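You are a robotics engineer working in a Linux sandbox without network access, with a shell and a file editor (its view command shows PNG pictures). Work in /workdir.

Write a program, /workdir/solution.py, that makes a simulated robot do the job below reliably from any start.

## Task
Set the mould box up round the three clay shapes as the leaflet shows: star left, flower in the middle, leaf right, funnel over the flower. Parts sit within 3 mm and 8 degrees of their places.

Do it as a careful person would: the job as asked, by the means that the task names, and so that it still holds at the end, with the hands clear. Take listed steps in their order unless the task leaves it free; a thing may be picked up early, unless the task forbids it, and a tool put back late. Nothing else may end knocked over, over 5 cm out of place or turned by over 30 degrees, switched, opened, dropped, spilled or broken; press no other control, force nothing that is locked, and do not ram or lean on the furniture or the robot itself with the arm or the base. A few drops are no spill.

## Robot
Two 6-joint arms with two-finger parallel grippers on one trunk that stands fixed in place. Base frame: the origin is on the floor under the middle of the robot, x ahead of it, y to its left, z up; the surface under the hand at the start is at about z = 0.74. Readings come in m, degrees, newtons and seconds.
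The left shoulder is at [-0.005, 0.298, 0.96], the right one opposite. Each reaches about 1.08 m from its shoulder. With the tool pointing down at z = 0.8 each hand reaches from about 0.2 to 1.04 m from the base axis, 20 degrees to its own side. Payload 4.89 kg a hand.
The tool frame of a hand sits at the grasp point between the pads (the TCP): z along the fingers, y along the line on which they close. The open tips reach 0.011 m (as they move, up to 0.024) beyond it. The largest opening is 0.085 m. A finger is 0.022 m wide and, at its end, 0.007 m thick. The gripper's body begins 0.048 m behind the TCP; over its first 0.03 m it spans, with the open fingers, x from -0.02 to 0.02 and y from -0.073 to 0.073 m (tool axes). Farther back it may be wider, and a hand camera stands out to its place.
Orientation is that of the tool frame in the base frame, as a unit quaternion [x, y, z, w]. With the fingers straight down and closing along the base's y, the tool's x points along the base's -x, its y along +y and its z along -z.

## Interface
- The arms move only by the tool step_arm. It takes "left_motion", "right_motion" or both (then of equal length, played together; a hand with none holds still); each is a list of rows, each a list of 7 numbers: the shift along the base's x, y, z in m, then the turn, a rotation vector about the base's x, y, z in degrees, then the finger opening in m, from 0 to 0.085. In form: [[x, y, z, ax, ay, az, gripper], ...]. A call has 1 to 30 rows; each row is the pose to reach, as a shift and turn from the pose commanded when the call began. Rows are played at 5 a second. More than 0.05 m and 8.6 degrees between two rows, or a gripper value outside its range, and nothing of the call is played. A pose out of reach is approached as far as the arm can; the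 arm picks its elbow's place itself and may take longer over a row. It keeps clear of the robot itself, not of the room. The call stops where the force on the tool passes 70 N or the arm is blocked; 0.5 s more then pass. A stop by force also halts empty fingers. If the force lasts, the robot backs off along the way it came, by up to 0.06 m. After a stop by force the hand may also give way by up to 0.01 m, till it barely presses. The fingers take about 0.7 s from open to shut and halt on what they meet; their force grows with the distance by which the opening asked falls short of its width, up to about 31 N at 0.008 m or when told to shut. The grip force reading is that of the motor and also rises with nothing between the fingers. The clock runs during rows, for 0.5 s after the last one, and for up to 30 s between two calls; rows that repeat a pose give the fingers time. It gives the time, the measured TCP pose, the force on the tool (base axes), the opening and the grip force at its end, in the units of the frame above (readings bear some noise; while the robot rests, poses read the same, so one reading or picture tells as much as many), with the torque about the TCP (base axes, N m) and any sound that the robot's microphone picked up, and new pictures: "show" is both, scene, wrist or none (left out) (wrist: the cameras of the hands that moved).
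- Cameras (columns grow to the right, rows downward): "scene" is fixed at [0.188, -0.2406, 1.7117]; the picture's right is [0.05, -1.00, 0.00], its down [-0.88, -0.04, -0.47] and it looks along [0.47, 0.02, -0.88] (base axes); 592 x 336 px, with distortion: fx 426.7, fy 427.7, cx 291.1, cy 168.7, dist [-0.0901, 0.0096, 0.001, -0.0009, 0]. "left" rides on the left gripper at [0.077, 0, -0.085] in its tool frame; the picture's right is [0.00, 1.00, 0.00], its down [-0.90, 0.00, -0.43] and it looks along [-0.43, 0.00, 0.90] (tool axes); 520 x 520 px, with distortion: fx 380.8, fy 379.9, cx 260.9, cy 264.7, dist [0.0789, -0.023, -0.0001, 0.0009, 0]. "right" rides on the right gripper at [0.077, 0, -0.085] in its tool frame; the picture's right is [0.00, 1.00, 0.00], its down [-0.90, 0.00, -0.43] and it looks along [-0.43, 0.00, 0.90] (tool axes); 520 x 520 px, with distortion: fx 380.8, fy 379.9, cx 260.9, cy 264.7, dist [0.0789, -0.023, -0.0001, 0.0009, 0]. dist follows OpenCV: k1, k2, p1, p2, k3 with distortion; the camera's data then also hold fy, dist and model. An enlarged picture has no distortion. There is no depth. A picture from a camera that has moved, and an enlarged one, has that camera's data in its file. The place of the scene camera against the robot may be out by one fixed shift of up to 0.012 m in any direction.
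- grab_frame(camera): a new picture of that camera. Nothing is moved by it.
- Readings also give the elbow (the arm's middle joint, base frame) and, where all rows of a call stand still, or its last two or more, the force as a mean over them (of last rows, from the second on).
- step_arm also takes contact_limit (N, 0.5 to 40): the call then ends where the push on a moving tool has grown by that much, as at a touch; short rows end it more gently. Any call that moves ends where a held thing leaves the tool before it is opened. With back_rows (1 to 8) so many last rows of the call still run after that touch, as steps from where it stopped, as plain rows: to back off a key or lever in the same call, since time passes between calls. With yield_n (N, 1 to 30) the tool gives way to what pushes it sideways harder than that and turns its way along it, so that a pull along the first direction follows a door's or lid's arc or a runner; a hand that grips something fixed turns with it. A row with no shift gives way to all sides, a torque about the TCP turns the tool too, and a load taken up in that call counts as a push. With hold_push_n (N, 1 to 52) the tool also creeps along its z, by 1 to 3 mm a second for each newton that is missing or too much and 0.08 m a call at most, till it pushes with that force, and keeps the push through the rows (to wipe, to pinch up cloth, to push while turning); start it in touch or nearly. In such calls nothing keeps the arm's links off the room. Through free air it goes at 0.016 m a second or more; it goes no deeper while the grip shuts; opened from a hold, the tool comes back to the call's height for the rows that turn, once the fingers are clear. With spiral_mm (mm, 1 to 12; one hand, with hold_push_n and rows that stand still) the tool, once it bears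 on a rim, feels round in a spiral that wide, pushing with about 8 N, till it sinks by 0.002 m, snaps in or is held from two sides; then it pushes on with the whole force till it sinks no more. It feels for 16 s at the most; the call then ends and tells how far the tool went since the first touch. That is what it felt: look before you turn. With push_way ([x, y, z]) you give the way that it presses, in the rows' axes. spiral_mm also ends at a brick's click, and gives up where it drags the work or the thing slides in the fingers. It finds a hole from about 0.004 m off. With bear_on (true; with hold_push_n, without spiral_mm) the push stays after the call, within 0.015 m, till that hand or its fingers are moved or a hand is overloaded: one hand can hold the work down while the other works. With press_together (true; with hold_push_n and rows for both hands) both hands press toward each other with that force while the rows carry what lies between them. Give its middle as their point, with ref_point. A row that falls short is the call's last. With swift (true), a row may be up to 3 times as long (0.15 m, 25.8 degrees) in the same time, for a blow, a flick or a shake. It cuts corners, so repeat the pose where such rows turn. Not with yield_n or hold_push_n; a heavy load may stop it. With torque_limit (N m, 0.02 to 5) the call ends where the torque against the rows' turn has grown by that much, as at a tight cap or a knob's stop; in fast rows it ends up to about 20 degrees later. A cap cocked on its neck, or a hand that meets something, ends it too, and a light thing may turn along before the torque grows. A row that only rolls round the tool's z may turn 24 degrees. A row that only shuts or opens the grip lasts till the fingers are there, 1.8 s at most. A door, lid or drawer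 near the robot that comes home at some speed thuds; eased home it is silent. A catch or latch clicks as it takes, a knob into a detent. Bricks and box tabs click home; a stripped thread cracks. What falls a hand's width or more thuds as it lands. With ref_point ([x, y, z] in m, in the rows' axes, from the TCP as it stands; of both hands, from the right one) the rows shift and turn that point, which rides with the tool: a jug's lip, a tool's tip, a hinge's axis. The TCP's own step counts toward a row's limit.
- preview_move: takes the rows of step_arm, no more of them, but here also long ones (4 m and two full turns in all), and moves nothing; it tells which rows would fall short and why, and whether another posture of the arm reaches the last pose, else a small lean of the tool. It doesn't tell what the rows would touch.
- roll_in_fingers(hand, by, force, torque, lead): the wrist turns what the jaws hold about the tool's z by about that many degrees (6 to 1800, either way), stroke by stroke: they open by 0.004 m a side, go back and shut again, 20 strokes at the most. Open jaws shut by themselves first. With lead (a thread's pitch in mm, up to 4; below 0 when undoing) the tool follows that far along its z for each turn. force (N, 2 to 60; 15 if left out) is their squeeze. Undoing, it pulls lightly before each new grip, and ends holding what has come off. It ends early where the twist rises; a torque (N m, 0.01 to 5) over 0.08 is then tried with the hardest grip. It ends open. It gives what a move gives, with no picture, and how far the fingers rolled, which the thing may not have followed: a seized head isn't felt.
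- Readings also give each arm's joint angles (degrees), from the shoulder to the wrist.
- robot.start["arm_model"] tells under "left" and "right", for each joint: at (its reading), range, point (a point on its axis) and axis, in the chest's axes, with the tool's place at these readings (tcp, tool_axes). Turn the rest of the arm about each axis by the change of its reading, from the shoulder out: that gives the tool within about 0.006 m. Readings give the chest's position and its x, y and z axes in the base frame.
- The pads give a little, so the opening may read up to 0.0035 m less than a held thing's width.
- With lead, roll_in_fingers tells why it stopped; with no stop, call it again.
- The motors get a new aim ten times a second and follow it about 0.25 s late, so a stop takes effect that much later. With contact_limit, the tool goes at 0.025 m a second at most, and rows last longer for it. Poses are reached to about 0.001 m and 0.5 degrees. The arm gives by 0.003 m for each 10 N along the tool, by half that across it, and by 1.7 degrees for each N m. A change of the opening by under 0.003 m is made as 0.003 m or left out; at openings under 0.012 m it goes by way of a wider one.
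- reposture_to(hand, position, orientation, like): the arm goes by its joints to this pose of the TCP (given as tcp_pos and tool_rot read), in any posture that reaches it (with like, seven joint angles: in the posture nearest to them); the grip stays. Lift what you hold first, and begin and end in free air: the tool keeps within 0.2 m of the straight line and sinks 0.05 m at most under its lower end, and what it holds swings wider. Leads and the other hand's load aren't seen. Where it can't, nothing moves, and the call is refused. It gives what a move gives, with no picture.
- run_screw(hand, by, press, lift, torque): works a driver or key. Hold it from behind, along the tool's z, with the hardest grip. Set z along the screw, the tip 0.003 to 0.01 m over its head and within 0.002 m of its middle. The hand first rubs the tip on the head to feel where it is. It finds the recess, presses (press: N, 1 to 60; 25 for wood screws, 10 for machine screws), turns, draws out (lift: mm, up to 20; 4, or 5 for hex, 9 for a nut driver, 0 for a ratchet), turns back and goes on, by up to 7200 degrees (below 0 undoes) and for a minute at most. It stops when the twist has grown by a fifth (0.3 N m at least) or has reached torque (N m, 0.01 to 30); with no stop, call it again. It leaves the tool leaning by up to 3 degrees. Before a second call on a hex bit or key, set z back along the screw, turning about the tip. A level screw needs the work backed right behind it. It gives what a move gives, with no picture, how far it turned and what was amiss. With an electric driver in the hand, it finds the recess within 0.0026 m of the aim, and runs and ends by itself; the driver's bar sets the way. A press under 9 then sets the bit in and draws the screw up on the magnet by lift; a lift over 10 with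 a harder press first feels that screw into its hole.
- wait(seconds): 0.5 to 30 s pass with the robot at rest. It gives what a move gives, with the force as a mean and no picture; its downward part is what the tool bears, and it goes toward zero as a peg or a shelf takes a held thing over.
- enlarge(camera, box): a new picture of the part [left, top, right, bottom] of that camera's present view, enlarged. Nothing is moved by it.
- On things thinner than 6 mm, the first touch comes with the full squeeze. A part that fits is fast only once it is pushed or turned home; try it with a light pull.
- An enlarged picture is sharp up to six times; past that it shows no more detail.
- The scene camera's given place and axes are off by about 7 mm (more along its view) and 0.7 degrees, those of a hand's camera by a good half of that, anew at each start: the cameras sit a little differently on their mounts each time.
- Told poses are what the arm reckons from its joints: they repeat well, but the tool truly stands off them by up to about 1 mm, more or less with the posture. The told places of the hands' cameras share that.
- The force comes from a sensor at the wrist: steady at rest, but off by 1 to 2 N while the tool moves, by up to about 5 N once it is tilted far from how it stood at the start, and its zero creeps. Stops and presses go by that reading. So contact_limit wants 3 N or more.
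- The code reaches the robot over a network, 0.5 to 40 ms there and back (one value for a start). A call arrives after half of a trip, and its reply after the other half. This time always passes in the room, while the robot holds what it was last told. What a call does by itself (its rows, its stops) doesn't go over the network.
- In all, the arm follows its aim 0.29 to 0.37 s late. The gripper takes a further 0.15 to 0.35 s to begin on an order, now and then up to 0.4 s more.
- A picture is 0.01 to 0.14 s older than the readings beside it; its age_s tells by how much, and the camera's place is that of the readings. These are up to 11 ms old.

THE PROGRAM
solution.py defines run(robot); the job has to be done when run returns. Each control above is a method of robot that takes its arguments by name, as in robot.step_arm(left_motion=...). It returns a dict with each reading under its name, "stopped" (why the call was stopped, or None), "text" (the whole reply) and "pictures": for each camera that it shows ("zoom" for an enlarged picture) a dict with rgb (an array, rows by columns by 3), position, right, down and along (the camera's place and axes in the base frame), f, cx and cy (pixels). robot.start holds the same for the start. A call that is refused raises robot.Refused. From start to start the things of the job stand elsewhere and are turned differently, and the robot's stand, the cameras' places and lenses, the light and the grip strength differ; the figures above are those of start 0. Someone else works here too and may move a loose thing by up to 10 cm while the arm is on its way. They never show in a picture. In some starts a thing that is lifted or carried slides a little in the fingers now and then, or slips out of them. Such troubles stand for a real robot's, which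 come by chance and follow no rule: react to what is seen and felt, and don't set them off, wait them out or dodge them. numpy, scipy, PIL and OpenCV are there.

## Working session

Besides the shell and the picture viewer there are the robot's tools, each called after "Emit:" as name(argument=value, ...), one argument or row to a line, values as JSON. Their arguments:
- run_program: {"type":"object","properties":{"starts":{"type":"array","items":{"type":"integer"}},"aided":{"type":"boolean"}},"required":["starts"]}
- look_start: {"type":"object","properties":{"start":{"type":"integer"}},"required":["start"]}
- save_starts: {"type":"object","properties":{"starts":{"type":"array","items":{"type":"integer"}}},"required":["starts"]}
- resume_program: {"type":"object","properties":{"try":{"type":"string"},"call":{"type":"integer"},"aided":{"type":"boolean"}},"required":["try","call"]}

Start 0 reads:
time: 0.0
left_tcp_pos: [0.5613, 0.0018, 1.0691]
left_tool_rot: [0.0, 1.0, -0.001, 0.0]
left_ft_force: [0.0, 0.0, 0.0]
left_moment: [0.0, 0.0, 0.0]
left_width: 0.0851
left_grasp_force: 0.1
left_joint angles: [28.0, 20.6, 0.0, 76.2, 96.9, 89.9, 28.0]
left_elbow: [0.1889, 0.344, 1.358]
right_tcp_pos: [0.5706, -0.5515, 1.0381]
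right_tool_rot: [0.0, 1.0, 0.0, 0.001]
right_ft_force: [0.0, 0.0, 0.0]
right_moment: [0.0, 0.0, 0.0]
right_width: 0.0851
right_grasp_force: 0.1
right_joint angles: [-29.2, 4.2, 0.0, 101.1, 105.4, 90.0, -29.2]
right_elbow: [0.0909, -0.4291, 1.3839]
chest position: [-0.0, -0.0001, 0.9602]
chest axes: [[1.0, 0.0004, 0.0], [-0.0004, 1.0, 0.0], [0.0, 0.0, 1.0]]
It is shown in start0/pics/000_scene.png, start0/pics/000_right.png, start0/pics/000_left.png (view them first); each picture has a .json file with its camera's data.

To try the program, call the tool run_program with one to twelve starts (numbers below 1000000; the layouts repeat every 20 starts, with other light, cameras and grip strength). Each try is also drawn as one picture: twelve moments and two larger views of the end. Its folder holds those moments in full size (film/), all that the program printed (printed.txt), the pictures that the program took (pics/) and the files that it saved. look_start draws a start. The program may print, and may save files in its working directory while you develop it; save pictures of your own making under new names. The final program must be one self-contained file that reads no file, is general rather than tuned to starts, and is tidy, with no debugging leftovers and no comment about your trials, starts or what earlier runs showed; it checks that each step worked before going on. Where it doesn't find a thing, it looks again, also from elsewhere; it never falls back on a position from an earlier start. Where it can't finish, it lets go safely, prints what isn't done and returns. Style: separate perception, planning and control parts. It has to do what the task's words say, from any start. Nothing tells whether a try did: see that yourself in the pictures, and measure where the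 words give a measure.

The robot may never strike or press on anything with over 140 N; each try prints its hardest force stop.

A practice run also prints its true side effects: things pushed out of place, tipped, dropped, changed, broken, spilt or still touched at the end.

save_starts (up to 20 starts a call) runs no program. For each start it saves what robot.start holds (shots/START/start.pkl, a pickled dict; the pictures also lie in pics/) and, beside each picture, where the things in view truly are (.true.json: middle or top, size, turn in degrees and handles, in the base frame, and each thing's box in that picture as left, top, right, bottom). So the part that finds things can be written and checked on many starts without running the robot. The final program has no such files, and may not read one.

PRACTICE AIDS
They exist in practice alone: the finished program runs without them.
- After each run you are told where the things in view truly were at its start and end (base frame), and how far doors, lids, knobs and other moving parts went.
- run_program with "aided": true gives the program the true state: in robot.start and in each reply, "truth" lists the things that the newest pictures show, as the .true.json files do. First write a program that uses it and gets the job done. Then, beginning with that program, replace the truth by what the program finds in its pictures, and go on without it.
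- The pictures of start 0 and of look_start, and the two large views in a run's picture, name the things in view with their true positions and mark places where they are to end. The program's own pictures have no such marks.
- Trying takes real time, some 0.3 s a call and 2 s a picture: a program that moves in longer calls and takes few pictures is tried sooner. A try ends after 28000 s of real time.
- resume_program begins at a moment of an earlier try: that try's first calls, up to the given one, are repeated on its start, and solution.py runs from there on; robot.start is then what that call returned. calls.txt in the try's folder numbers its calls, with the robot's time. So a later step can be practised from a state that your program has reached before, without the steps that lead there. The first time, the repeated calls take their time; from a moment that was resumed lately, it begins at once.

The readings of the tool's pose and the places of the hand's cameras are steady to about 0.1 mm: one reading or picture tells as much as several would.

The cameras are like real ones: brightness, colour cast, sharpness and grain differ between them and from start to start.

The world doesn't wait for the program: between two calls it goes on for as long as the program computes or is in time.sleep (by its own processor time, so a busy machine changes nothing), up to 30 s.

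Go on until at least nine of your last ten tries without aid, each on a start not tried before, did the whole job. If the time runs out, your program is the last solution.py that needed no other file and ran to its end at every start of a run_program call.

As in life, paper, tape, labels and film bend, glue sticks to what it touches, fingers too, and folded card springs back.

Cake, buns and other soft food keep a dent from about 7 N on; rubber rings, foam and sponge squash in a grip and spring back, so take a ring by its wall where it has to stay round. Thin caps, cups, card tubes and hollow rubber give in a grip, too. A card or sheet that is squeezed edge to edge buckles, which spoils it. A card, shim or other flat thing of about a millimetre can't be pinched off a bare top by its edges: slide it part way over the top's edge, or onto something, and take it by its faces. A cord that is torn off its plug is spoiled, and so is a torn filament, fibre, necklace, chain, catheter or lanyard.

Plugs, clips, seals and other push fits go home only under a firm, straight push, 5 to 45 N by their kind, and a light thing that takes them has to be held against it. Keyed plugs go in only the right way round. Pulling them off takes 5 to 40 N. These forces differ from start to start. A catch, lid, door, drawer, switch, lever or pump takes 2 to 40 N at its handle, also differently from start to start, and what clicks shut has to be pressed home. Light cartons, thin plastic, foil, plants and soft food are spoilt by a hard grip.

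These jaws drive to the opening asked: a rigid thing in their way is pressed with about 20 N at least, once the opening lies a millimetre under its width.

```bash
cd /workdir; ls -laR . | head -50; cat start0/pics/*.json; nproc; free -g; python3 -c "import cv2, scipy, numpy; print(cv2.__version__, scipy.__version__, numpy.__version__)"
```

```text
.:
total 16
drwxr-xr-x  4 agent agent 4096 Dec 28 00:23 .
drwxr-xr-x 22 root  root  4096 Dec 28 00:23 ..
drwxr-xr-x  2 agent agent 4096 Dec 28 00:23 pics
drwxr-xr-x  3 agent agent 4096 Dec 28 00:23 start0

./pics:
total 8
drwxr-xr-x 2 agent agent 4096 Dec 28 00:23 .
drwxr-xr-x 4 agent agent 4096 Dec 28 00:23 ..

./start0:
total 12
drwxr-xr-x 3 agent agent 4096 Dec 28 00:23 .
drwxr-xr-x 4 agent agent 4096 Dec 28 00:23 ..
drwxr-xr-x 2 agent agent 4096 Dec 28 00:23 pics

./start0/pics:
total 1104
drwxr-xr-x 2 agent agent   4096 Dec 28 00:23 .
drwxr-xr-x 3 agent agent   4096 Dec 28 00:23 ..
-rw-r--r-- 1 agent agent    273 Jan  1  1970 000_left.json
-rw-r--r-- 1 agent agent 412887 Jan  1  1970 000_left.png
-rw-r--r-- 1 agent agent    274 Jan  1  1970 000_right.json
-rw-r--r-- 1 agent agent 381679 Jan  1  1970 000_right.png
-rw-r--r-- 1 agent agent    275 Jan  1  1970 000_scene.json
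-rw-r--r-- 1 agent agent 309416 Jan  1  1970 000_scene.png
{"position": [0.485, 0.0024, 1.1532], "right": [-0.0004, 1.0, -0.0016], "down": [0.9028, 0.001, 0.4301], "along": [0.4301, -0.0014, -0.9028], "f": 380.8, "cx": 260.9, "cy": 264.7, "fy": 379.9, "dist": [0.0789, -0.023, -0.0001, 0.0009, 0], "model": "radial", "age_s": 0.024}{"position": [0.493, -0.5513, 1.1222], "right": [-0.0005, 1.0, -0.001], "down": [0.9021, 0.0009, 0.4314], "along": [0.4314, -0.0007, -0.9021], "f": 380.8, "cx": 260.9, "cy": 264.7, "fy": 379.9, "dist": [0.0789, -0.023, -0.0001, 0.0009, 0], "model": "radial", "age_s": 0.017}{"position": [0.188, -0.2406, 1.7117], "right": [0.0464, -0.9989, 0.0], "down": [-0.8822, -0.041, -0.4691], "along": [0.4686, 0.0218, -0.8832], "f": 426.7, "cx": 291.1, "cy": 168.7, "fy": 427.7, "dist": [-0.0901, 0.0096, 0.001, -0.0009, 0], "model": "radial", "age_s": 0.032}2
               total        used        free      shared  buff/cache   available
Mem:               3           0           3           0           0           3
Swap:              0           0           0
4.12.0 1.16.1 2.3.5
```

View /workdir/start0/pics/000_scene.png

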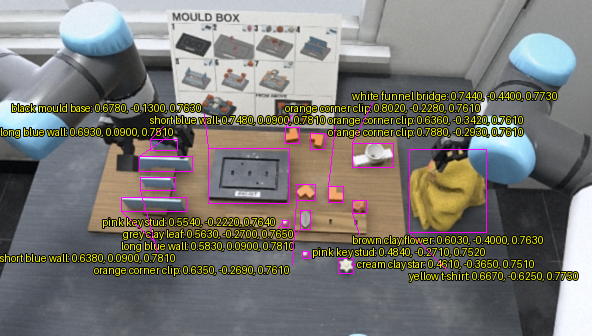

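View /workdir/start0/pics/000_left.png

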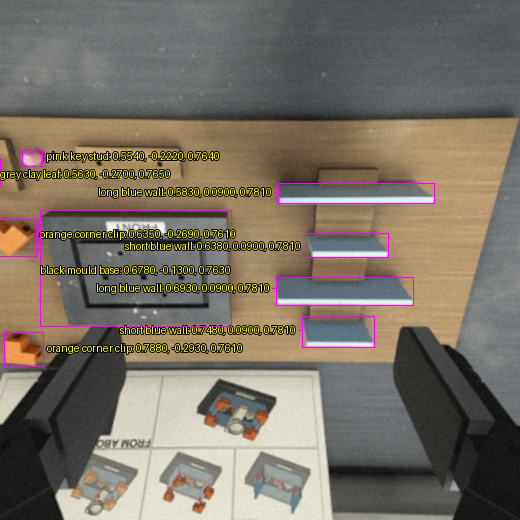

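View /workdir/start0/pics/000_right.png

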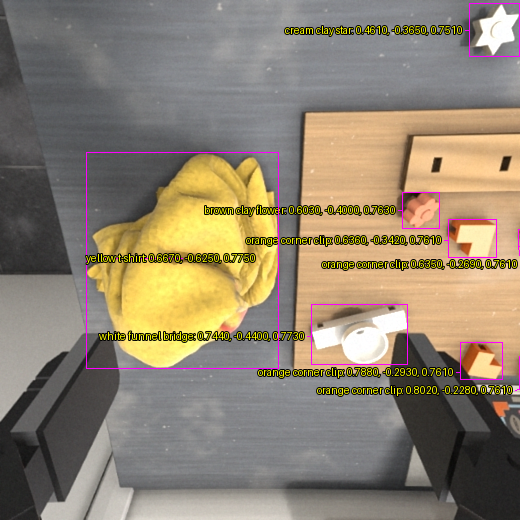

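Emit:
save_starts(
  starts=[0,1,2,3,4,5,6,7,8,9,10,11,12,13,14,15,16,17,18,19],
)

```text
shots/0: start.pkl, pics/000_scene.true.json, pics/000_right.true.json, pics/000_left.true.json
shots/1: start.pkl, pics/000_scene.true.json, pics/000_right.true.json, pics/000_left.true.json
shots/2: start.pkl, pics/000_scene.true.json, pics/000_right.true.json, pics/000_left.true.json
shots/3: start.pkl, pics/000_scene.true.json, pics/000_right.true.json, pics/000_left.true.json
shots/4: start.pkl, pics/000_scene.true.json, pics/000_right.true.json, pics/000_left.true.json
shots/5: start.pkl, pics/000_scene.true.json, pics/000_right.true.json, pics/000_left.true.json
shots/6: start.pkl, pics/000_scene.true.json, pics/000_right.true.json, pics/000_left.true.json
shots/7: start.pkl, pics/000_scene.true.json, pics/000_right.true.json, pics/000_left.true.json
shots/8: start.pkl, pics/000_scene.true.json, pics/000_right.true.json, pics/000_left.true.json
shots/9: start.pkl, pics/000_scene.true.json, pics/000_right.true.json, pics/000_left.true.json
shots/10: start.pkl, pics/000_scene.true.json, pics/000_right.true.json, pics/000_left.true.json
shots/11: start.pkl, pics/000_scene.true.json, pics/000_right.true.json, pics/000_left.true.json
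shots/12: start.pkl, pics/000_scene.true.json, pics/000_right.true.json, pics/000_left.true.json
shots/13: start.pkl, pics/000_scene.true.json, pics/000_right.true.json, pics/000_left.true.json
shots/14: start.pkl, pics/000_scene.true.json, pics/000_right.true.json, pics/000_left.true.json
shots/15: start.pkl, pics/000_scene.true.json, pics/000_right.true.json, pics/000_left.true.json
shots/16: start.pkl, pics/000_scene.true.json, pics/000_right.true.json, pics/000_left.true.json
shots/17: start.pkl, pics/000_scene.true.json, pics/000_right.true.json, pics/000_left.true.json
shots/18: start.pkl, pics/000_scene.true.json, pics/000_right.true.json, pics/000_left.true.json
shots/19: start.pkl, pics/000_scene.true.json, pics/000_right.true.json, pics/000_left.true.json
```

Emit:
look_start(
  start=1,
)

```text
time: 0.0
left_tcp_pos: [0.5773, 0.3059, 1.0029]
left_tool_rot: [0.0, 1.0, 0.0, 0.0]
left_ft_force: [0.0, 0.0, 0.0]
left_moment: [0.0, 0.0, 0.0]
left_width: 0.0851
left_grasp_force: 0.0
left_joint angles: [-2.2, 6.1, 0.0, 104.4, 110.6, 90.0, -2.2]
left_elbow: [0.1059, 0.4151, 1.3829]
right_tcp_pos: [0.6497, -0.2856, 1.084]
right_tool_rot: [-0.001, 1.0, 0.0, 0.0]
right_ft_force: [0.0, 0.0, 0.0]
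right_moment: [0.0, 0.0, 0.0]
right_width: 0.0851
right_grasp_force: 0.1
right_joint angles: [0.0, 13.6, 0.0, 83.2, 96.9, 90.0, 0.0]
right_elbow: [0.1599, -0.413, 1.3728]
chest position: [-0.0001, 0.0001, 0.9601]
chest axes: [[1.0, 0.0004, 0.0], [-0.0004, 1.0, 0.0], [0.0, 0.0, 1.0]]
pictures: runs/002_start1/pics/000_scene.png, runs/002_start1/pics/000_right.png, runs/002_start1/pics/000_left.png
```

```bash
cd /workdir; ls shots/0 shots/0/pics; cat shots/0/pics/000_scene.true.json; python3 -c "
import pickle
s=pickle.load(open('shots/0/start.pkl','rb'))
for k,v in s.items():
    if k=='pictures':
        for c,p in v.items(): print(c,{kk:(vv.shape if kk=='rgb' else vv) for kk,vv in p.items()})
    else: print(repr(k),v)
"
```

```text
shots/0:
pics
start.pkl

shots/0/pics:
000_left.json
000_left.png
000_left.true.json
000_right.json
000_right.png
000_right.true.json
000_scene.json
000_scene.png
000_scene.true.json
{"time_s": 0.0, "things": [{"name": "cream clay star", "centre": [0.461, -0.365, 0.751], "size": [0.03, 0.035, 0.023], "yaw": 156.0, "tilt": 0, "foot_top_z": [0.74, 0.763], "box": [338, 258, 353, 273]}, {"name": "brown clay flower", "centre": [0.603, -0.4, 0.763], "size": [0.033, 0.03, 0.023], "yaw": 55.0, "tilt": 34, "foot_top_z": [0.743, 0.782], "box": [352, 200, 366, 213]}, {"name": "grey clay leaf", "centre": [0.563, -0.27, 0.765], "size": [0.025, 0.042, 0.023], "yaw": -90.0, "tilt": 0, "foot_top_z": [0.754, 0.777], "box": [300, 210, 310, 229]}, {"name": "pink key stud", "centre": [0.484, -0.271, 0.752], "size": [0.013, 0.013, 0.024], "yaw": -31.0, "tilt": 0, "foot_top_z": [0.74, 0.764], "box": [302, 251, 308, 258]}, {"name": "pink key stud", "centre": [0.554, -0.222, 0.764], "size": [0.013, 0.013, 0.024], "yaw": -168.0, "tilt": 0, "foot_top_z": [0.752, 0.776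], "box": [282, 220, 288, 227]}, {"name": "long blue wall", "centre": [0.583, 0.09, 0.781], "size": [0.142, 0.006, 0.052], "yaw": -90.0, "tilt": 0, "foot_top_z": [0.755, 0.807], "box": [121, 197, 186, 211]}, {"name": "long blue wall", "centre": [0.693, 0.09, 0.781], "size": [0.142, 0.006, 0.052], "yaw": -90.0, "tilt": 0, "foot_top_z": [0.755, 0.807], "box": [139, 156, 192, 171]}, {"name": "short blue wall", "centre": [0.748, 0.09, 0.781], "size": [0.074, 0.006, 0.052], "yaw": -90.0, "tilt": 0, "foot_top_z": [0.755, 0.807], "box": [150, 139, 177, 150]}, {"name": "short blue wall", "centre": [0.638, 0.09, 0.781], "size": [0.074, 0.006, 0.052], "yaw": -90.0, "tilt": 0, "foot_top_z": [0.755, 0.807], "box": [140, 177, 175, 190]}, {"name": "orange corner clip", "centre": [0.788, -0.293, 0.761], "size": [0.033, 0.033, 0.018], "yaw": 80.0, "tilt": 0, "foot_top_z": [0.752, 0.77], "box": [310, 133, 324, 149]}, {"name": "orange corner clip", "centre": [0.636, -0.342, 0.761], "size": [0.033, 0.033, 0.018], "yaw": -90.0, "tilt": 0, "foot_top_z": [0.752, 0.77], "box": [328, 186, 343, 202]}, {"name": "orange corner clip", "centre": [0.635, -0.269, 0.761], "size": [0.033, 0.033, 0.018], "yaw": 131.0, "tilt": 0, "foot_top_z": [0.752, 0.77], "box": [296, 184, 315, 200]}, {"name": "orange corner clip", "centre": [0.802, -0.228, 0.761], "size": [0.033, 0.033, 0.018], "yaw": 14.0, "tilt": 0, "foot_top_z": [0.752, 0.77], "box": [285, 127, 299, 143]}, {"name": "white funnel bridge", "centre": [0.744, -0.44, 0.773], "size": [0.046, 0.102, 0.042], "yaw": 17.0, "tilt": 0, "foot_top_z": [0.752, 0.794], "box": [352, 143, 393, 167]}, {"name": "yellow t-shirt", "centre": [0.667, -0.625, 0.775], "corners": [[0.559, -0.557, 0.744], [0.639, -0.725, 0.746], [0.769, -0.688, 0.747], [0.706, -0.54, 0.75]],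 "top_z": 0.868, "own_corners": [[0.587, -0.62, 0.742], [0.662, -0.602, 0.741], [0.684, -0.723, 0.741], [0.607, -0.552, 0.743]], "lies_open": 0.17, "neck": [0.759, -0.677, 0.742], "box": [409, 149, 486, 232]}, {"name": "black mould base", "centre": [0.678, -0.13, 0.763], "size": [0.19, 0.134, 0.022], "yaw": -90.0, "tilt": 0, "foot_top_z": [0.752, 0.774], "box": [208, 148, 289, 203]}]}'stopped' None
'text' time: 0.0
left_tcp_pos: [0.5613, 0.0018, 1.0691]
left_tool_rot: [0.0, 1.0, -0.001, 0.0]
left_ft_force: [0.0, 0.0, 0.0]
left_moment: [0.0, 0.0, 0.0]
left_width: 0.0851
left_grasp_force: 0.1
left_joint angles: [28.0, 20.6, 0.0, 76.2, 96.9, 89.9, 28.0]
left_elbow: [0.1889, 0.344, 1.358]
right_tcp_pos: [0.5706, -0.5515, 1.0381]
right_tool_rot: [0.0, 1.0, 0.0, 0.001]
right_ft_force: [0.0, 0.0, 0.0]
right_moment: [0.0, 0.0, 0.0]
right_width: 0.0851
right_grasp_force: 0.1
right_joint angles: [-29.2, 4.2, 0.0, 101.1, 105.4, 90.0, -29.2]
right_elbow: [0.0909, -0.4291, 1.3839]
chest position: [-0.0, -0.0001, 0.9602]
chest axes: [[1.0, 0.0004, 0.0], [-0.0004, 1.0, 0.0], [0.0, 0.0, 1.0]]
'time' 0.0
'left_tcp_pos' [0.5613, 0.0018, 1.0691]
'left_tool_rot' [0.0, 1.0, -0.001, 0.0]
'left_ft_force' [0.0, 0.0, 0.0]
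'left_moment' [0.0, 0.0, 0.0]
'left_width' 0.0851
'left_grasp_force' 0.1
'left_joint angles' [28.0, 20.6, 0.0, 76.2, 96.9, 89.9, 28.0]
'left_elbow' [0.1889, 0.344, 1.358]
'right_tcp_pos' [0.5706, -0.5515, 1.0381]
'right_tool_rot' [0.0, 1.0, 0.0, 0.001]
'right_ft_force' [0.0, 0.0, 0.0]
'right_moment' [0.0, 0.0, 0.0]
'right_width' 0.0851
'right_grasp_force' 0.1
'right_joint angles' [-29.2, 4.2, 0.0, 101.1, 105.4, 90.0, -29.2]
'right_elbow' [0.0909, -0.4291, 1.3839]
'chest position' [-0.0, -0.0001, 0.9602]
'chest axes' [[1.0, 0.0004, 0.0], [-0.0004, 1.0, 0.0], [0.0, 0.0, 1.0]]
scene {'position': array([ 0.188 , -0.2406,  1.7117]), 'right': array([ 0.0464, -0.9989,  0.    ]), 'down': array([-0.8822, -0.041 , -0.4691]), 'along': array([ 0.4686,  0.0218, -0.8832]), 'f': 426.7, 'cx': 291.1, 'cy': 168.7, 'fy': 427.7, 'dist': array([-0.0901,  0.0096,  0.001 , -0.0009,  0.    ]), 'model': 'radial', 'age_s': 0.032, 'rgb': (336, 592, 3)}
right {'position': array([ 0.493 , -0.5513,  1.1222]), 'right': array([-5.e-04,  1.e+00, -1.e-03]), 'down': array([9.021e-01, 9.000e-04, 4.314e-01]), 'along': array([ 4.314e-01, -7.000e-04, -9.021e-01]), 'f': 380.8, 'cx': 260.9, 'cy': 264.7, 'fy': 379.9, 'dist': array([ 0.0789, -0.023 , -0.0001,  0.0009,  0.    ]), 'model': 'radial', 'age_s': 0.017, 'rgb': (520, 520, 3)}
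left {'position': array([0.485 , 0.0024, 1.1532]), 'right': array([-4.0e-04,  1.0e+00, -1.6e-03]), 'down': array([0.9028, 0.001 , 0.4301]), 'along': array([ 0.4301, -0.0014, -0.9028]), 'f': 380.8, 'cx': 260.9, 'cy': 264.7, 'fy': 379.9, 'dist': array([ 0.0789, -0.023 , -0.0001,  0.0009,  0.    ]), 'model': 'radial', 'age_s': 0.024, 'rgb': (520, 520, 3)}
'arm_model' {'left': {'at': [27.99, 20.62, 0.0, 76.23, 96.86, 89.95, 28.02], 'range': [[-170.0, 170.0], [-95.0, 112.0], [0.0, 0.0], [2.0, 164.0], [-66.0, 273.0], [-170.0, 170.0], [-175.0, 175.0]], 'point': [[0.06, 0.42, 0.0], [-0.0048, 0.2981, 0.0], [-0.0048, 0.2981, 0.0], [0.1889, 0.3436, 0.3978], [0.5325, 0.1609, 0.351], [0.4729, 0.0487, 0.351], [0.5612, 0.0017, 0.2511]], 'axis': [[0.0, 0.0, -1.0], [0.4694, 0.883, 0.0], [0.0, 0.0, 0.0], [0.4694, 0.883, 0.0], [-0.4694, -0.883, 0.0], [0.883, -0.4694, 0.0003], [0.0002, 0.0009, 1.0]], 'slides': [False, False, False, False, False, False, False], 'tcp': [0.5612, 0.0016, 0.109], 'tool_axes': [[-1.0, -0.0004, 0.0002], [-0.0004, 1.0, -0.0009], [-0.0002, -0.0009, -1.0]]}, 'right': {'at': [-29.21, 4.24, 0.0, 101.11, 105.43, 89.97, -29.22], 'range': [[-170.0, 170.0], [-95.0, 112.0], [0.0, 0.0], [2.0, 164.0], [-66.0, 273.0], [-170.0, 170.0], [-175.0, 175.0]], 'point': [[0.06, -0.42, 0.0], [0.1273, -0.2995, 0.0], [0.1273, -0.2995, 0.0], [0.0909, -0.4292, 0.4238], [0.4208, -0.6137, 0.32], [0.4828, -0.5028, 0.32], [0.5702, -0.5517, 0.2202]], 'axis': [[0.0, 0.0, 1.0], [0.488, 0.8729, 0.0], [0.0, 0.0, 0.0], [0.488, 0.8729, 0.0], [-0.488, -0.8729, 0.0], [-0.8729, 0.488, -0.0012], [0.0013, -0.0002, -1.0]], 'slides': [False, False, False, False, False, False, False], 'tcp': [0.5704, -0.5517, 0.0781], 'tool_axes': [[-1.0, -0.0003, -0.0013], [-0.0003, 1.0, -0.0002], [0.0013, -0.0002, -1.0]]}}
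```

View /workdir/runs/002_start1/pics/000_scene.png

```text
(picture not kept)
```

```bash
cd /workdir; mkdir -p dev; cat > dev/mont.py <<'E'
import pickle, numpy as np, cv2
for cam in ['scene','left','right']:
    ims=[]
    for i in range(20):
        s=pickle.load(open(f'shots/{i}/start.pkl','rb'))
        im=s['pictures'][cam]['rgb'][:,:,::-1].copy()
        cv2.putText(im,str(i),(5,25),0,0.9,(0,0,255),2)
        if cam!='scene': im=cv2.resize(im,(400,400),interpolation=cv2.INTER_AREA)
        ims.append(im)
        p=s['pictures'][cam]
        print(cam,i,s['pictures'][cam]['rgb'].shape,p['position'],p['along'],p['f'],p.get('dist'))
    if cam=='scene':
        for k in range(2):
            sub=ims[k*10:k*10+10]+[np.zeros_like(ims[0])]*2
            sub=[cv2.resize(x,(592,336)) for x in sub]
            cv2.imwrite(f'dev/m_{cam}{k}.png',np.vstack([np.hstack(sub[r*3:r*3+3]) for r in range(4)]))
    else:
        cv2.imwrite(f'dev/m_{cam}.png',np.vstack([np.hstack(ims[r*5:r*5+5]) for r in range(4)]))
E
python3 dev/mont.py
```

```text
scene 0 (336, 592, 3) [ 0.188  -0.2406  1.7117] [ 0.4686  0.0218 -0.8832] 426.7 [-0.0901  0.0096  0.001  -0.0009  0.    ]
scene 1 (336, 592, 3) [ 0.0297 -0.8938  1.5708] [ 0.4728  0.6822 -0.5577] 426.7 [-0.0901  0.0096  0.001  -0.0009  0.    ]
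scene 2 (336, 592, 3) [ 0.2594 -0.2371  1.7338] [ 0.357   0.1841 -0.9158] 425.9 [-0.0901  0.0096  0.001  -0.0009  0.    ]
scene 3 (336, 592, 3) [0.1171 0.3487 1.5554] [ 0.4345 -0.4473 -0.7817] 426.7 [-0.0901  0.0096  0.001  -0.0009  0.    ]
scene 4 (336, 592, 3) [ 0.229  -0.0999  1.7152] [ 3.455e-01 -1.000e-04 -9.384e-01] 375.7 [-0.0901  0.0096  0.001  -0.0009  0.    ]
scene 5 (336, 592, 3) [ 0.1539 -0.6814  1.3542] [ 0.4596  0.6894 -0.5599] 401.2 [-0.0901  0.0096  0.001  -0.0009  0.    ]
scene 6 (336, 592, 3) [0.3987 0.5764 1.3866] [ 0.2518 -0.7375 -0.6267] 389.8 [-0.0901  0.0096  0.001  -0.0009  0.    ]
scene 7 (336, 592, 3) [ 0.3696 -0.1988  1.7255] [ 0.1873  0.2224 -0.9568] 343.7 [-0.0901  0.0096  0.001  -0.0009  0.    ]
scene 8 (336, 592, 3) [0.4965 0.5704 1.409 ] [ 0.1657 -0.7414 -0.6503] 411.8 [-0.0901  0.0096  0.001  -0.0009  0.    ]
scene 9 (336, 592, 3) [0.4745 0.0151 1.7596] [ 0.1474 -0.056  -0.9875] 349.7 [-0.0901  0.0096  0.001  -0.0009  0.    ]
scene 10 (336, 592, 3) [0.3832 0.6212 1.4962] [ 0.259  -0.6292 -0.7328] 426.7 [-0.0901  0.0096  0.001  -0.0009  0.    ]
scene 11 (336, 592, 3) [0.0882 0.565  1.3803] [ 0.4801 -0.6617 -0.5759] 426.7 [-0.0901  0.0096  0.001  -0.0009  0.    ]
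scene 12 (336, 592, 3) [-0.0025 -0.6017  1.3932] [ 0.663   0.491  -0.5651] 426.7 [-0.0901  0.0096  0.001  -0.0009  0.    ]
scene 13 (336, 592, 3) [0.3885 0.1413 1.7714] [ 0.192  -0.2536 -0.9481] 426.7 [-0.0901  0.0096  0.001  -0.0009  0.    ]
scene 14 (336, 592, 3) [ 0.3527 -0.1499  1.7652] [ 0.2467  0.1246 -0.9611] 367.3 [-0.0901  0.0096  0.001  -0.0009  0.    ]
scene 15 (336, 592, 3) [0.2845 0.9235 1.522 ] [ 0.3304 -0.768  -0.5487] 426.7 [-0.0901  0.0096  0.001  -0.0009  0.    ]
scene 16 (336, 592, 3) [-1.2000e-03  7.5530e-01  1.5769e+00] [ 0.4822 -0.6259 -0.613 ] 426.7 [-0.0901  0.0096  0.001  -0.0009  0.    ]
scene 17 (336, 592, 3) [ 0.4599 -0.0285  1.7563] [ 0.1662 -0.1174 -0.9791] 380.0 [-0.0901  0.0096  0.001  -0.0009  0.    ]
scene 18 (336, 592, 3) [0.2094 0.3666 1.5984] [ 0.3275 -0.5602 -0.7608] 416.0 [-0.0901  0.0096  0.001  -0.0009  0.    ]
scene 19 (336, 592, 3) [ 0.2548 -0.7744  1.3879] [ 0.4159  0.6981 -0.5829] 426.7 [-0.0901  0.0096  0.001  -0.0009  0.    ]
left 0 (520, 520, 3) [0.485  0.0024 1.1532] [ 0.4301 -0.0014 -0.9028] 380.8 [ 0.0789 -0.023  -0.0001  0.0009  0.    ]
left 1 (520, 520, 3) [0.4999 0.3054 1.0871] [ 4.311e-01  5.000e-04 -9.023e-01] 380.8 [ 0.0789 -0.023  -0.0001  0.0009  0.    ]
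left 2 (520, 520, 3) [0.4682 0.1305 1.1754] [ 4.324e-01  4.000e-04 -9.017e-01] 380.8 [ 0.0789 -0.023  -0.0001  0.0009  0.    ]
left 3 (520, 520, 3) [0.4785 0.2388 1.1293] [ 0.4313 -0.0017 -0.9022] 380.8 [ 0.0789 -0.023  -0.0001  0.0009  0.    ]
left 4 (520, 520, 3) [0.5369 0.1783 1.0838] [ 4.311e-01 -9.000e-04 -9.023e-01] 380.8 [ 0.0789 -0.023  -0.0001  0.0009  0.    ]
left 5 (520, 520, 3) [0.4591 0.1618 1.1699] [ 0.4299 -0.     -0.9029] 380.8 [ 0.0789 -0.023  -0.0001  0.0009  0.    ]
left 6 (520, 520, 3) [0.4679 0.1307 1.1448] [ 4.295e-01 -3.000e-04 -9.031e-01] 380.8 [ 0.0789 -0.023  -0.0001  0.0009  0.    ]
left 7 (520, 520, 3) [0.4614 0.1553 1.0875] [ 4.304e-01  9.000e-04 -9.026e-01] 380.8 [ 0.0789 -0.023  -0.0001  0.0009  0.    ]
left 8 (520, 520, 3) [0.4791 0.064  1.1425] [ 4.302e-01  6.000e-04 -9.027e-01] 380.8 [ 0.0789 -0.023  -0.0001  0.0009  0.    ]
left 9 (520, 520, 3) [0.453  0.1857 1.1647] [ 4.304e-01  7.000e-04 -9.026e-01] 380.8 [ 0.0789 -0.023  -0.0001  0.0009  0.    ]
left 10 (520, 520, 3) [0.5267 0.1157 1.1652] [ 0.4275 -0.0014 -0.904 ] 380.8 [ 0.0789 -0.023  -0.0001  0.0009  0.    ]
left 11 (520, 520, 3) [0.5176 0.1883 1.1294] [ 4.321e-01  8.000e-04 -9.018e-01] 380.8 [ 0.0789 -0.023  -0.0001  0.0009  0.    ]
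left 12 (520, 520, 3) [0.5127 0.2435 1.1071] [ 4.326e-01 -1.000e-04 -9.016e-01] 380.8 [ 0.0789 -0.023  -0.0001  0.0009  0.    ]
left 13 (520, 520, 3) [0.4658 0.1401 1.1166] [ 4.320e-01  3.000e-04 -9.018e-01] 380.8 [ 0.0789 -0.023  -0.0001  0.0009  0.    ]
left 14 (520, 520, 3) [0.4508 0.1889 1.1217] [ 4.310e-01  6.000e-04 -9.024e-01] 380.8 [ 0.0789 -0.023  -0.0001  0.0009  0.    ]
left 15 (520, 520, 3) [0.4526 0.1834 1.1045] [ 0.4303 -0.0021 -0.9026] 380.8 [ 0.0789 -0.023  -0.0001  0.0009  0.    ]
left 16 (520, 520, 3) [0.4573 0.1709 1.1778] [ 4.289e-01 -9.000e-04 -9.033e-01] 380.8 [ 0.0789 -0.023  -0.0001  0.0009  0.    ]
left 17 (520, 520, 3) [0.4667 0.1375 1.0796] [ 0.4301  0.0013 -0.9028] 380.8 [ 0.0789 -0.023  -0.0001  0.0009  0.    ]
left 18 (520, 520, 3) [0.5552 0.1573 1.1428] [ 0.4296  0.0011 -0.903 ] 380.8 [ 0.0789 -0.023  -0.0001  0.0009  0.    ]
left 19 (520, 520, 3) [0.5308 0.153  1.0962] [ 4.295e-01 -7.000e-04 -9.030e-01] 380.8 [ 0.0789 -0.023  -0.0001  0.0009  0.    ]
right 0 (520, 520, 3) [ 0.493  -0.5513  1.1222] [ 4.314e-01 -7.000e-04 -9.021e-01] 380.8 [ 0.0789 -0.023  -0.0001  0.0009  0.    ]
right 1 (520, 520, 3) [ 0.5733 -0.2859  1.1681] [ 0.4306  0.001  -0.9026] 380.8 [ 0.0789 -0.023  -0.0001  0.0009  0.    ]
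right 2 (520, 520, 3) [ 0.5826 -0.3619  1.0899] [ 0.4324 -0.0013 -0.9017] 380.8 [ 0.0789 -0.023  -0.0001  0.0009  0.    ]
right 3 (520, 520, 3) [ 0.4389 -0.2208  1.147 ] [ 0.4315 -0.0016 -0.9021] 380.8 [ 0.0789 -0.023  -0.0001  0.0009  0.    ]
right 4 (520, 520, 3) [ 0.5414 -0.3726  1.1091] [ 0.4314 -0.0031 -0.9021] 380.8 [ 0.0789 -0.023  -0.0001  0.0009  0.    ]
right 5 (520, 520, 3) [ 0.4668 -0.4163  1.1667] [ 4.303e-01  7.000e-04 -9.027e-01] 380.8 [ 0.0789 -0.023  -0.0001  0.0009  0.    ]
right 6 (520, 520, 3) [ 0.5986 -0.4409  1.1424] [ 4.302e-01  1.000e-04 -9.028e-01] 380.8 [ 0.0789 -0.023  -0.0001  0.0009  0.    ]
right 7 (520, 520, 3) [ 0.5271 -0.3035  1.184 ] [ 0.431   0.0013 -0.9024] 380.8 [ 0.0789 -0.023  -0.0001  0.0009  0.    ]
right 8 (520, 520, 3) [ 0.5372 -0.3714  1.1057] [ 4.311e-01 -9.000e-04 -9.024e-01] 380.8 [ 0.0789 -0.023  -0.0001  0.0009  0.    ]
right 9 (520, 520, 3) [ 0.4327 -0.2323  1.154 ] [ 0.4303  0.0011 -0.9027] 380.8 [ 0.0789 -0.023  -0.0001  0.0009  0.    ]
right 10 (520, 520, 3) [ 0.5062 -0.3244  1.1393] [ 4.261e-01 -3.000e-04 -9.047e-01] 380.8 [ 0.0789 -0.023  -0.0001  0.0009  0.    ]
right 11 (520, 520, 3) [ 0.5026 -0.2443  1.116 ] [ 0.4297 -0.0023 -0.903 ] 380.8 [ 0.0789 -0.023  -0.0001  0.0009  0.    ]
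right 12 (520, 520, 3) [ 0.5297 -0.3114  1.0823] [ 0.4326 -0.0012 -0.9016] 380.8 [ 0.0789 -0.023  -0.0001  0.0009  0.    ]
right 13 (520, 520, 3) [ 0.4436 -0.3367  1.1197] [ 4.340e-01 -3.000e-04 -9.009e-01] 380.8 [ 0.0789 -0.023  -0.0001  0.0009  0.    ]
right 14 (520, 520, 3) [ 0.4637 -0.3036  1.1098] [ 0.4288  0.0011 -0.9034] 380.8 [ 0.0789 -0.023  -0.0001  0.0009  0.    ]
right 15 (520, 520, 3) [ 0.5396 -0.2532  1.1338] [ 0.4305 -0.0018 -0.9026] 380.8 [ 0.0789 -0.023  -0.0001  0.0009  0.    ]
right 16 (520, 520, 3) [ 0.5652 -0.3478  1.0807] [ 0.4312  0.0015 -0.9022] 380.8 [ 0.0789 -0.023  -0.0001  0.0009  0.    ]
right 17 (520, 520, 3) [ 0.4897 -0.3444  1.0878] [ 4.329e-01  9.000e-04 -9.015e-01] 380.8 [ 0.0789 -0.023  -0.0001  0.0009  0.    ]
right 18 (520, 520, 3) [ 0.4955 -0.374   1.1565] [ 0.4307 -0.0014 -0.9025] 380.8 [ 0.0789 -0.023  -0.0001  0.0009  0.    ]
right 19 (520, 520, 3) [ 0.535  -0.3403  1.1669] [ 4.295e-01 -3.000e-04 -9.031e-01] 380.8 [ 0.0789 -0.023  -0.0001  0.0009  0.    ]
```

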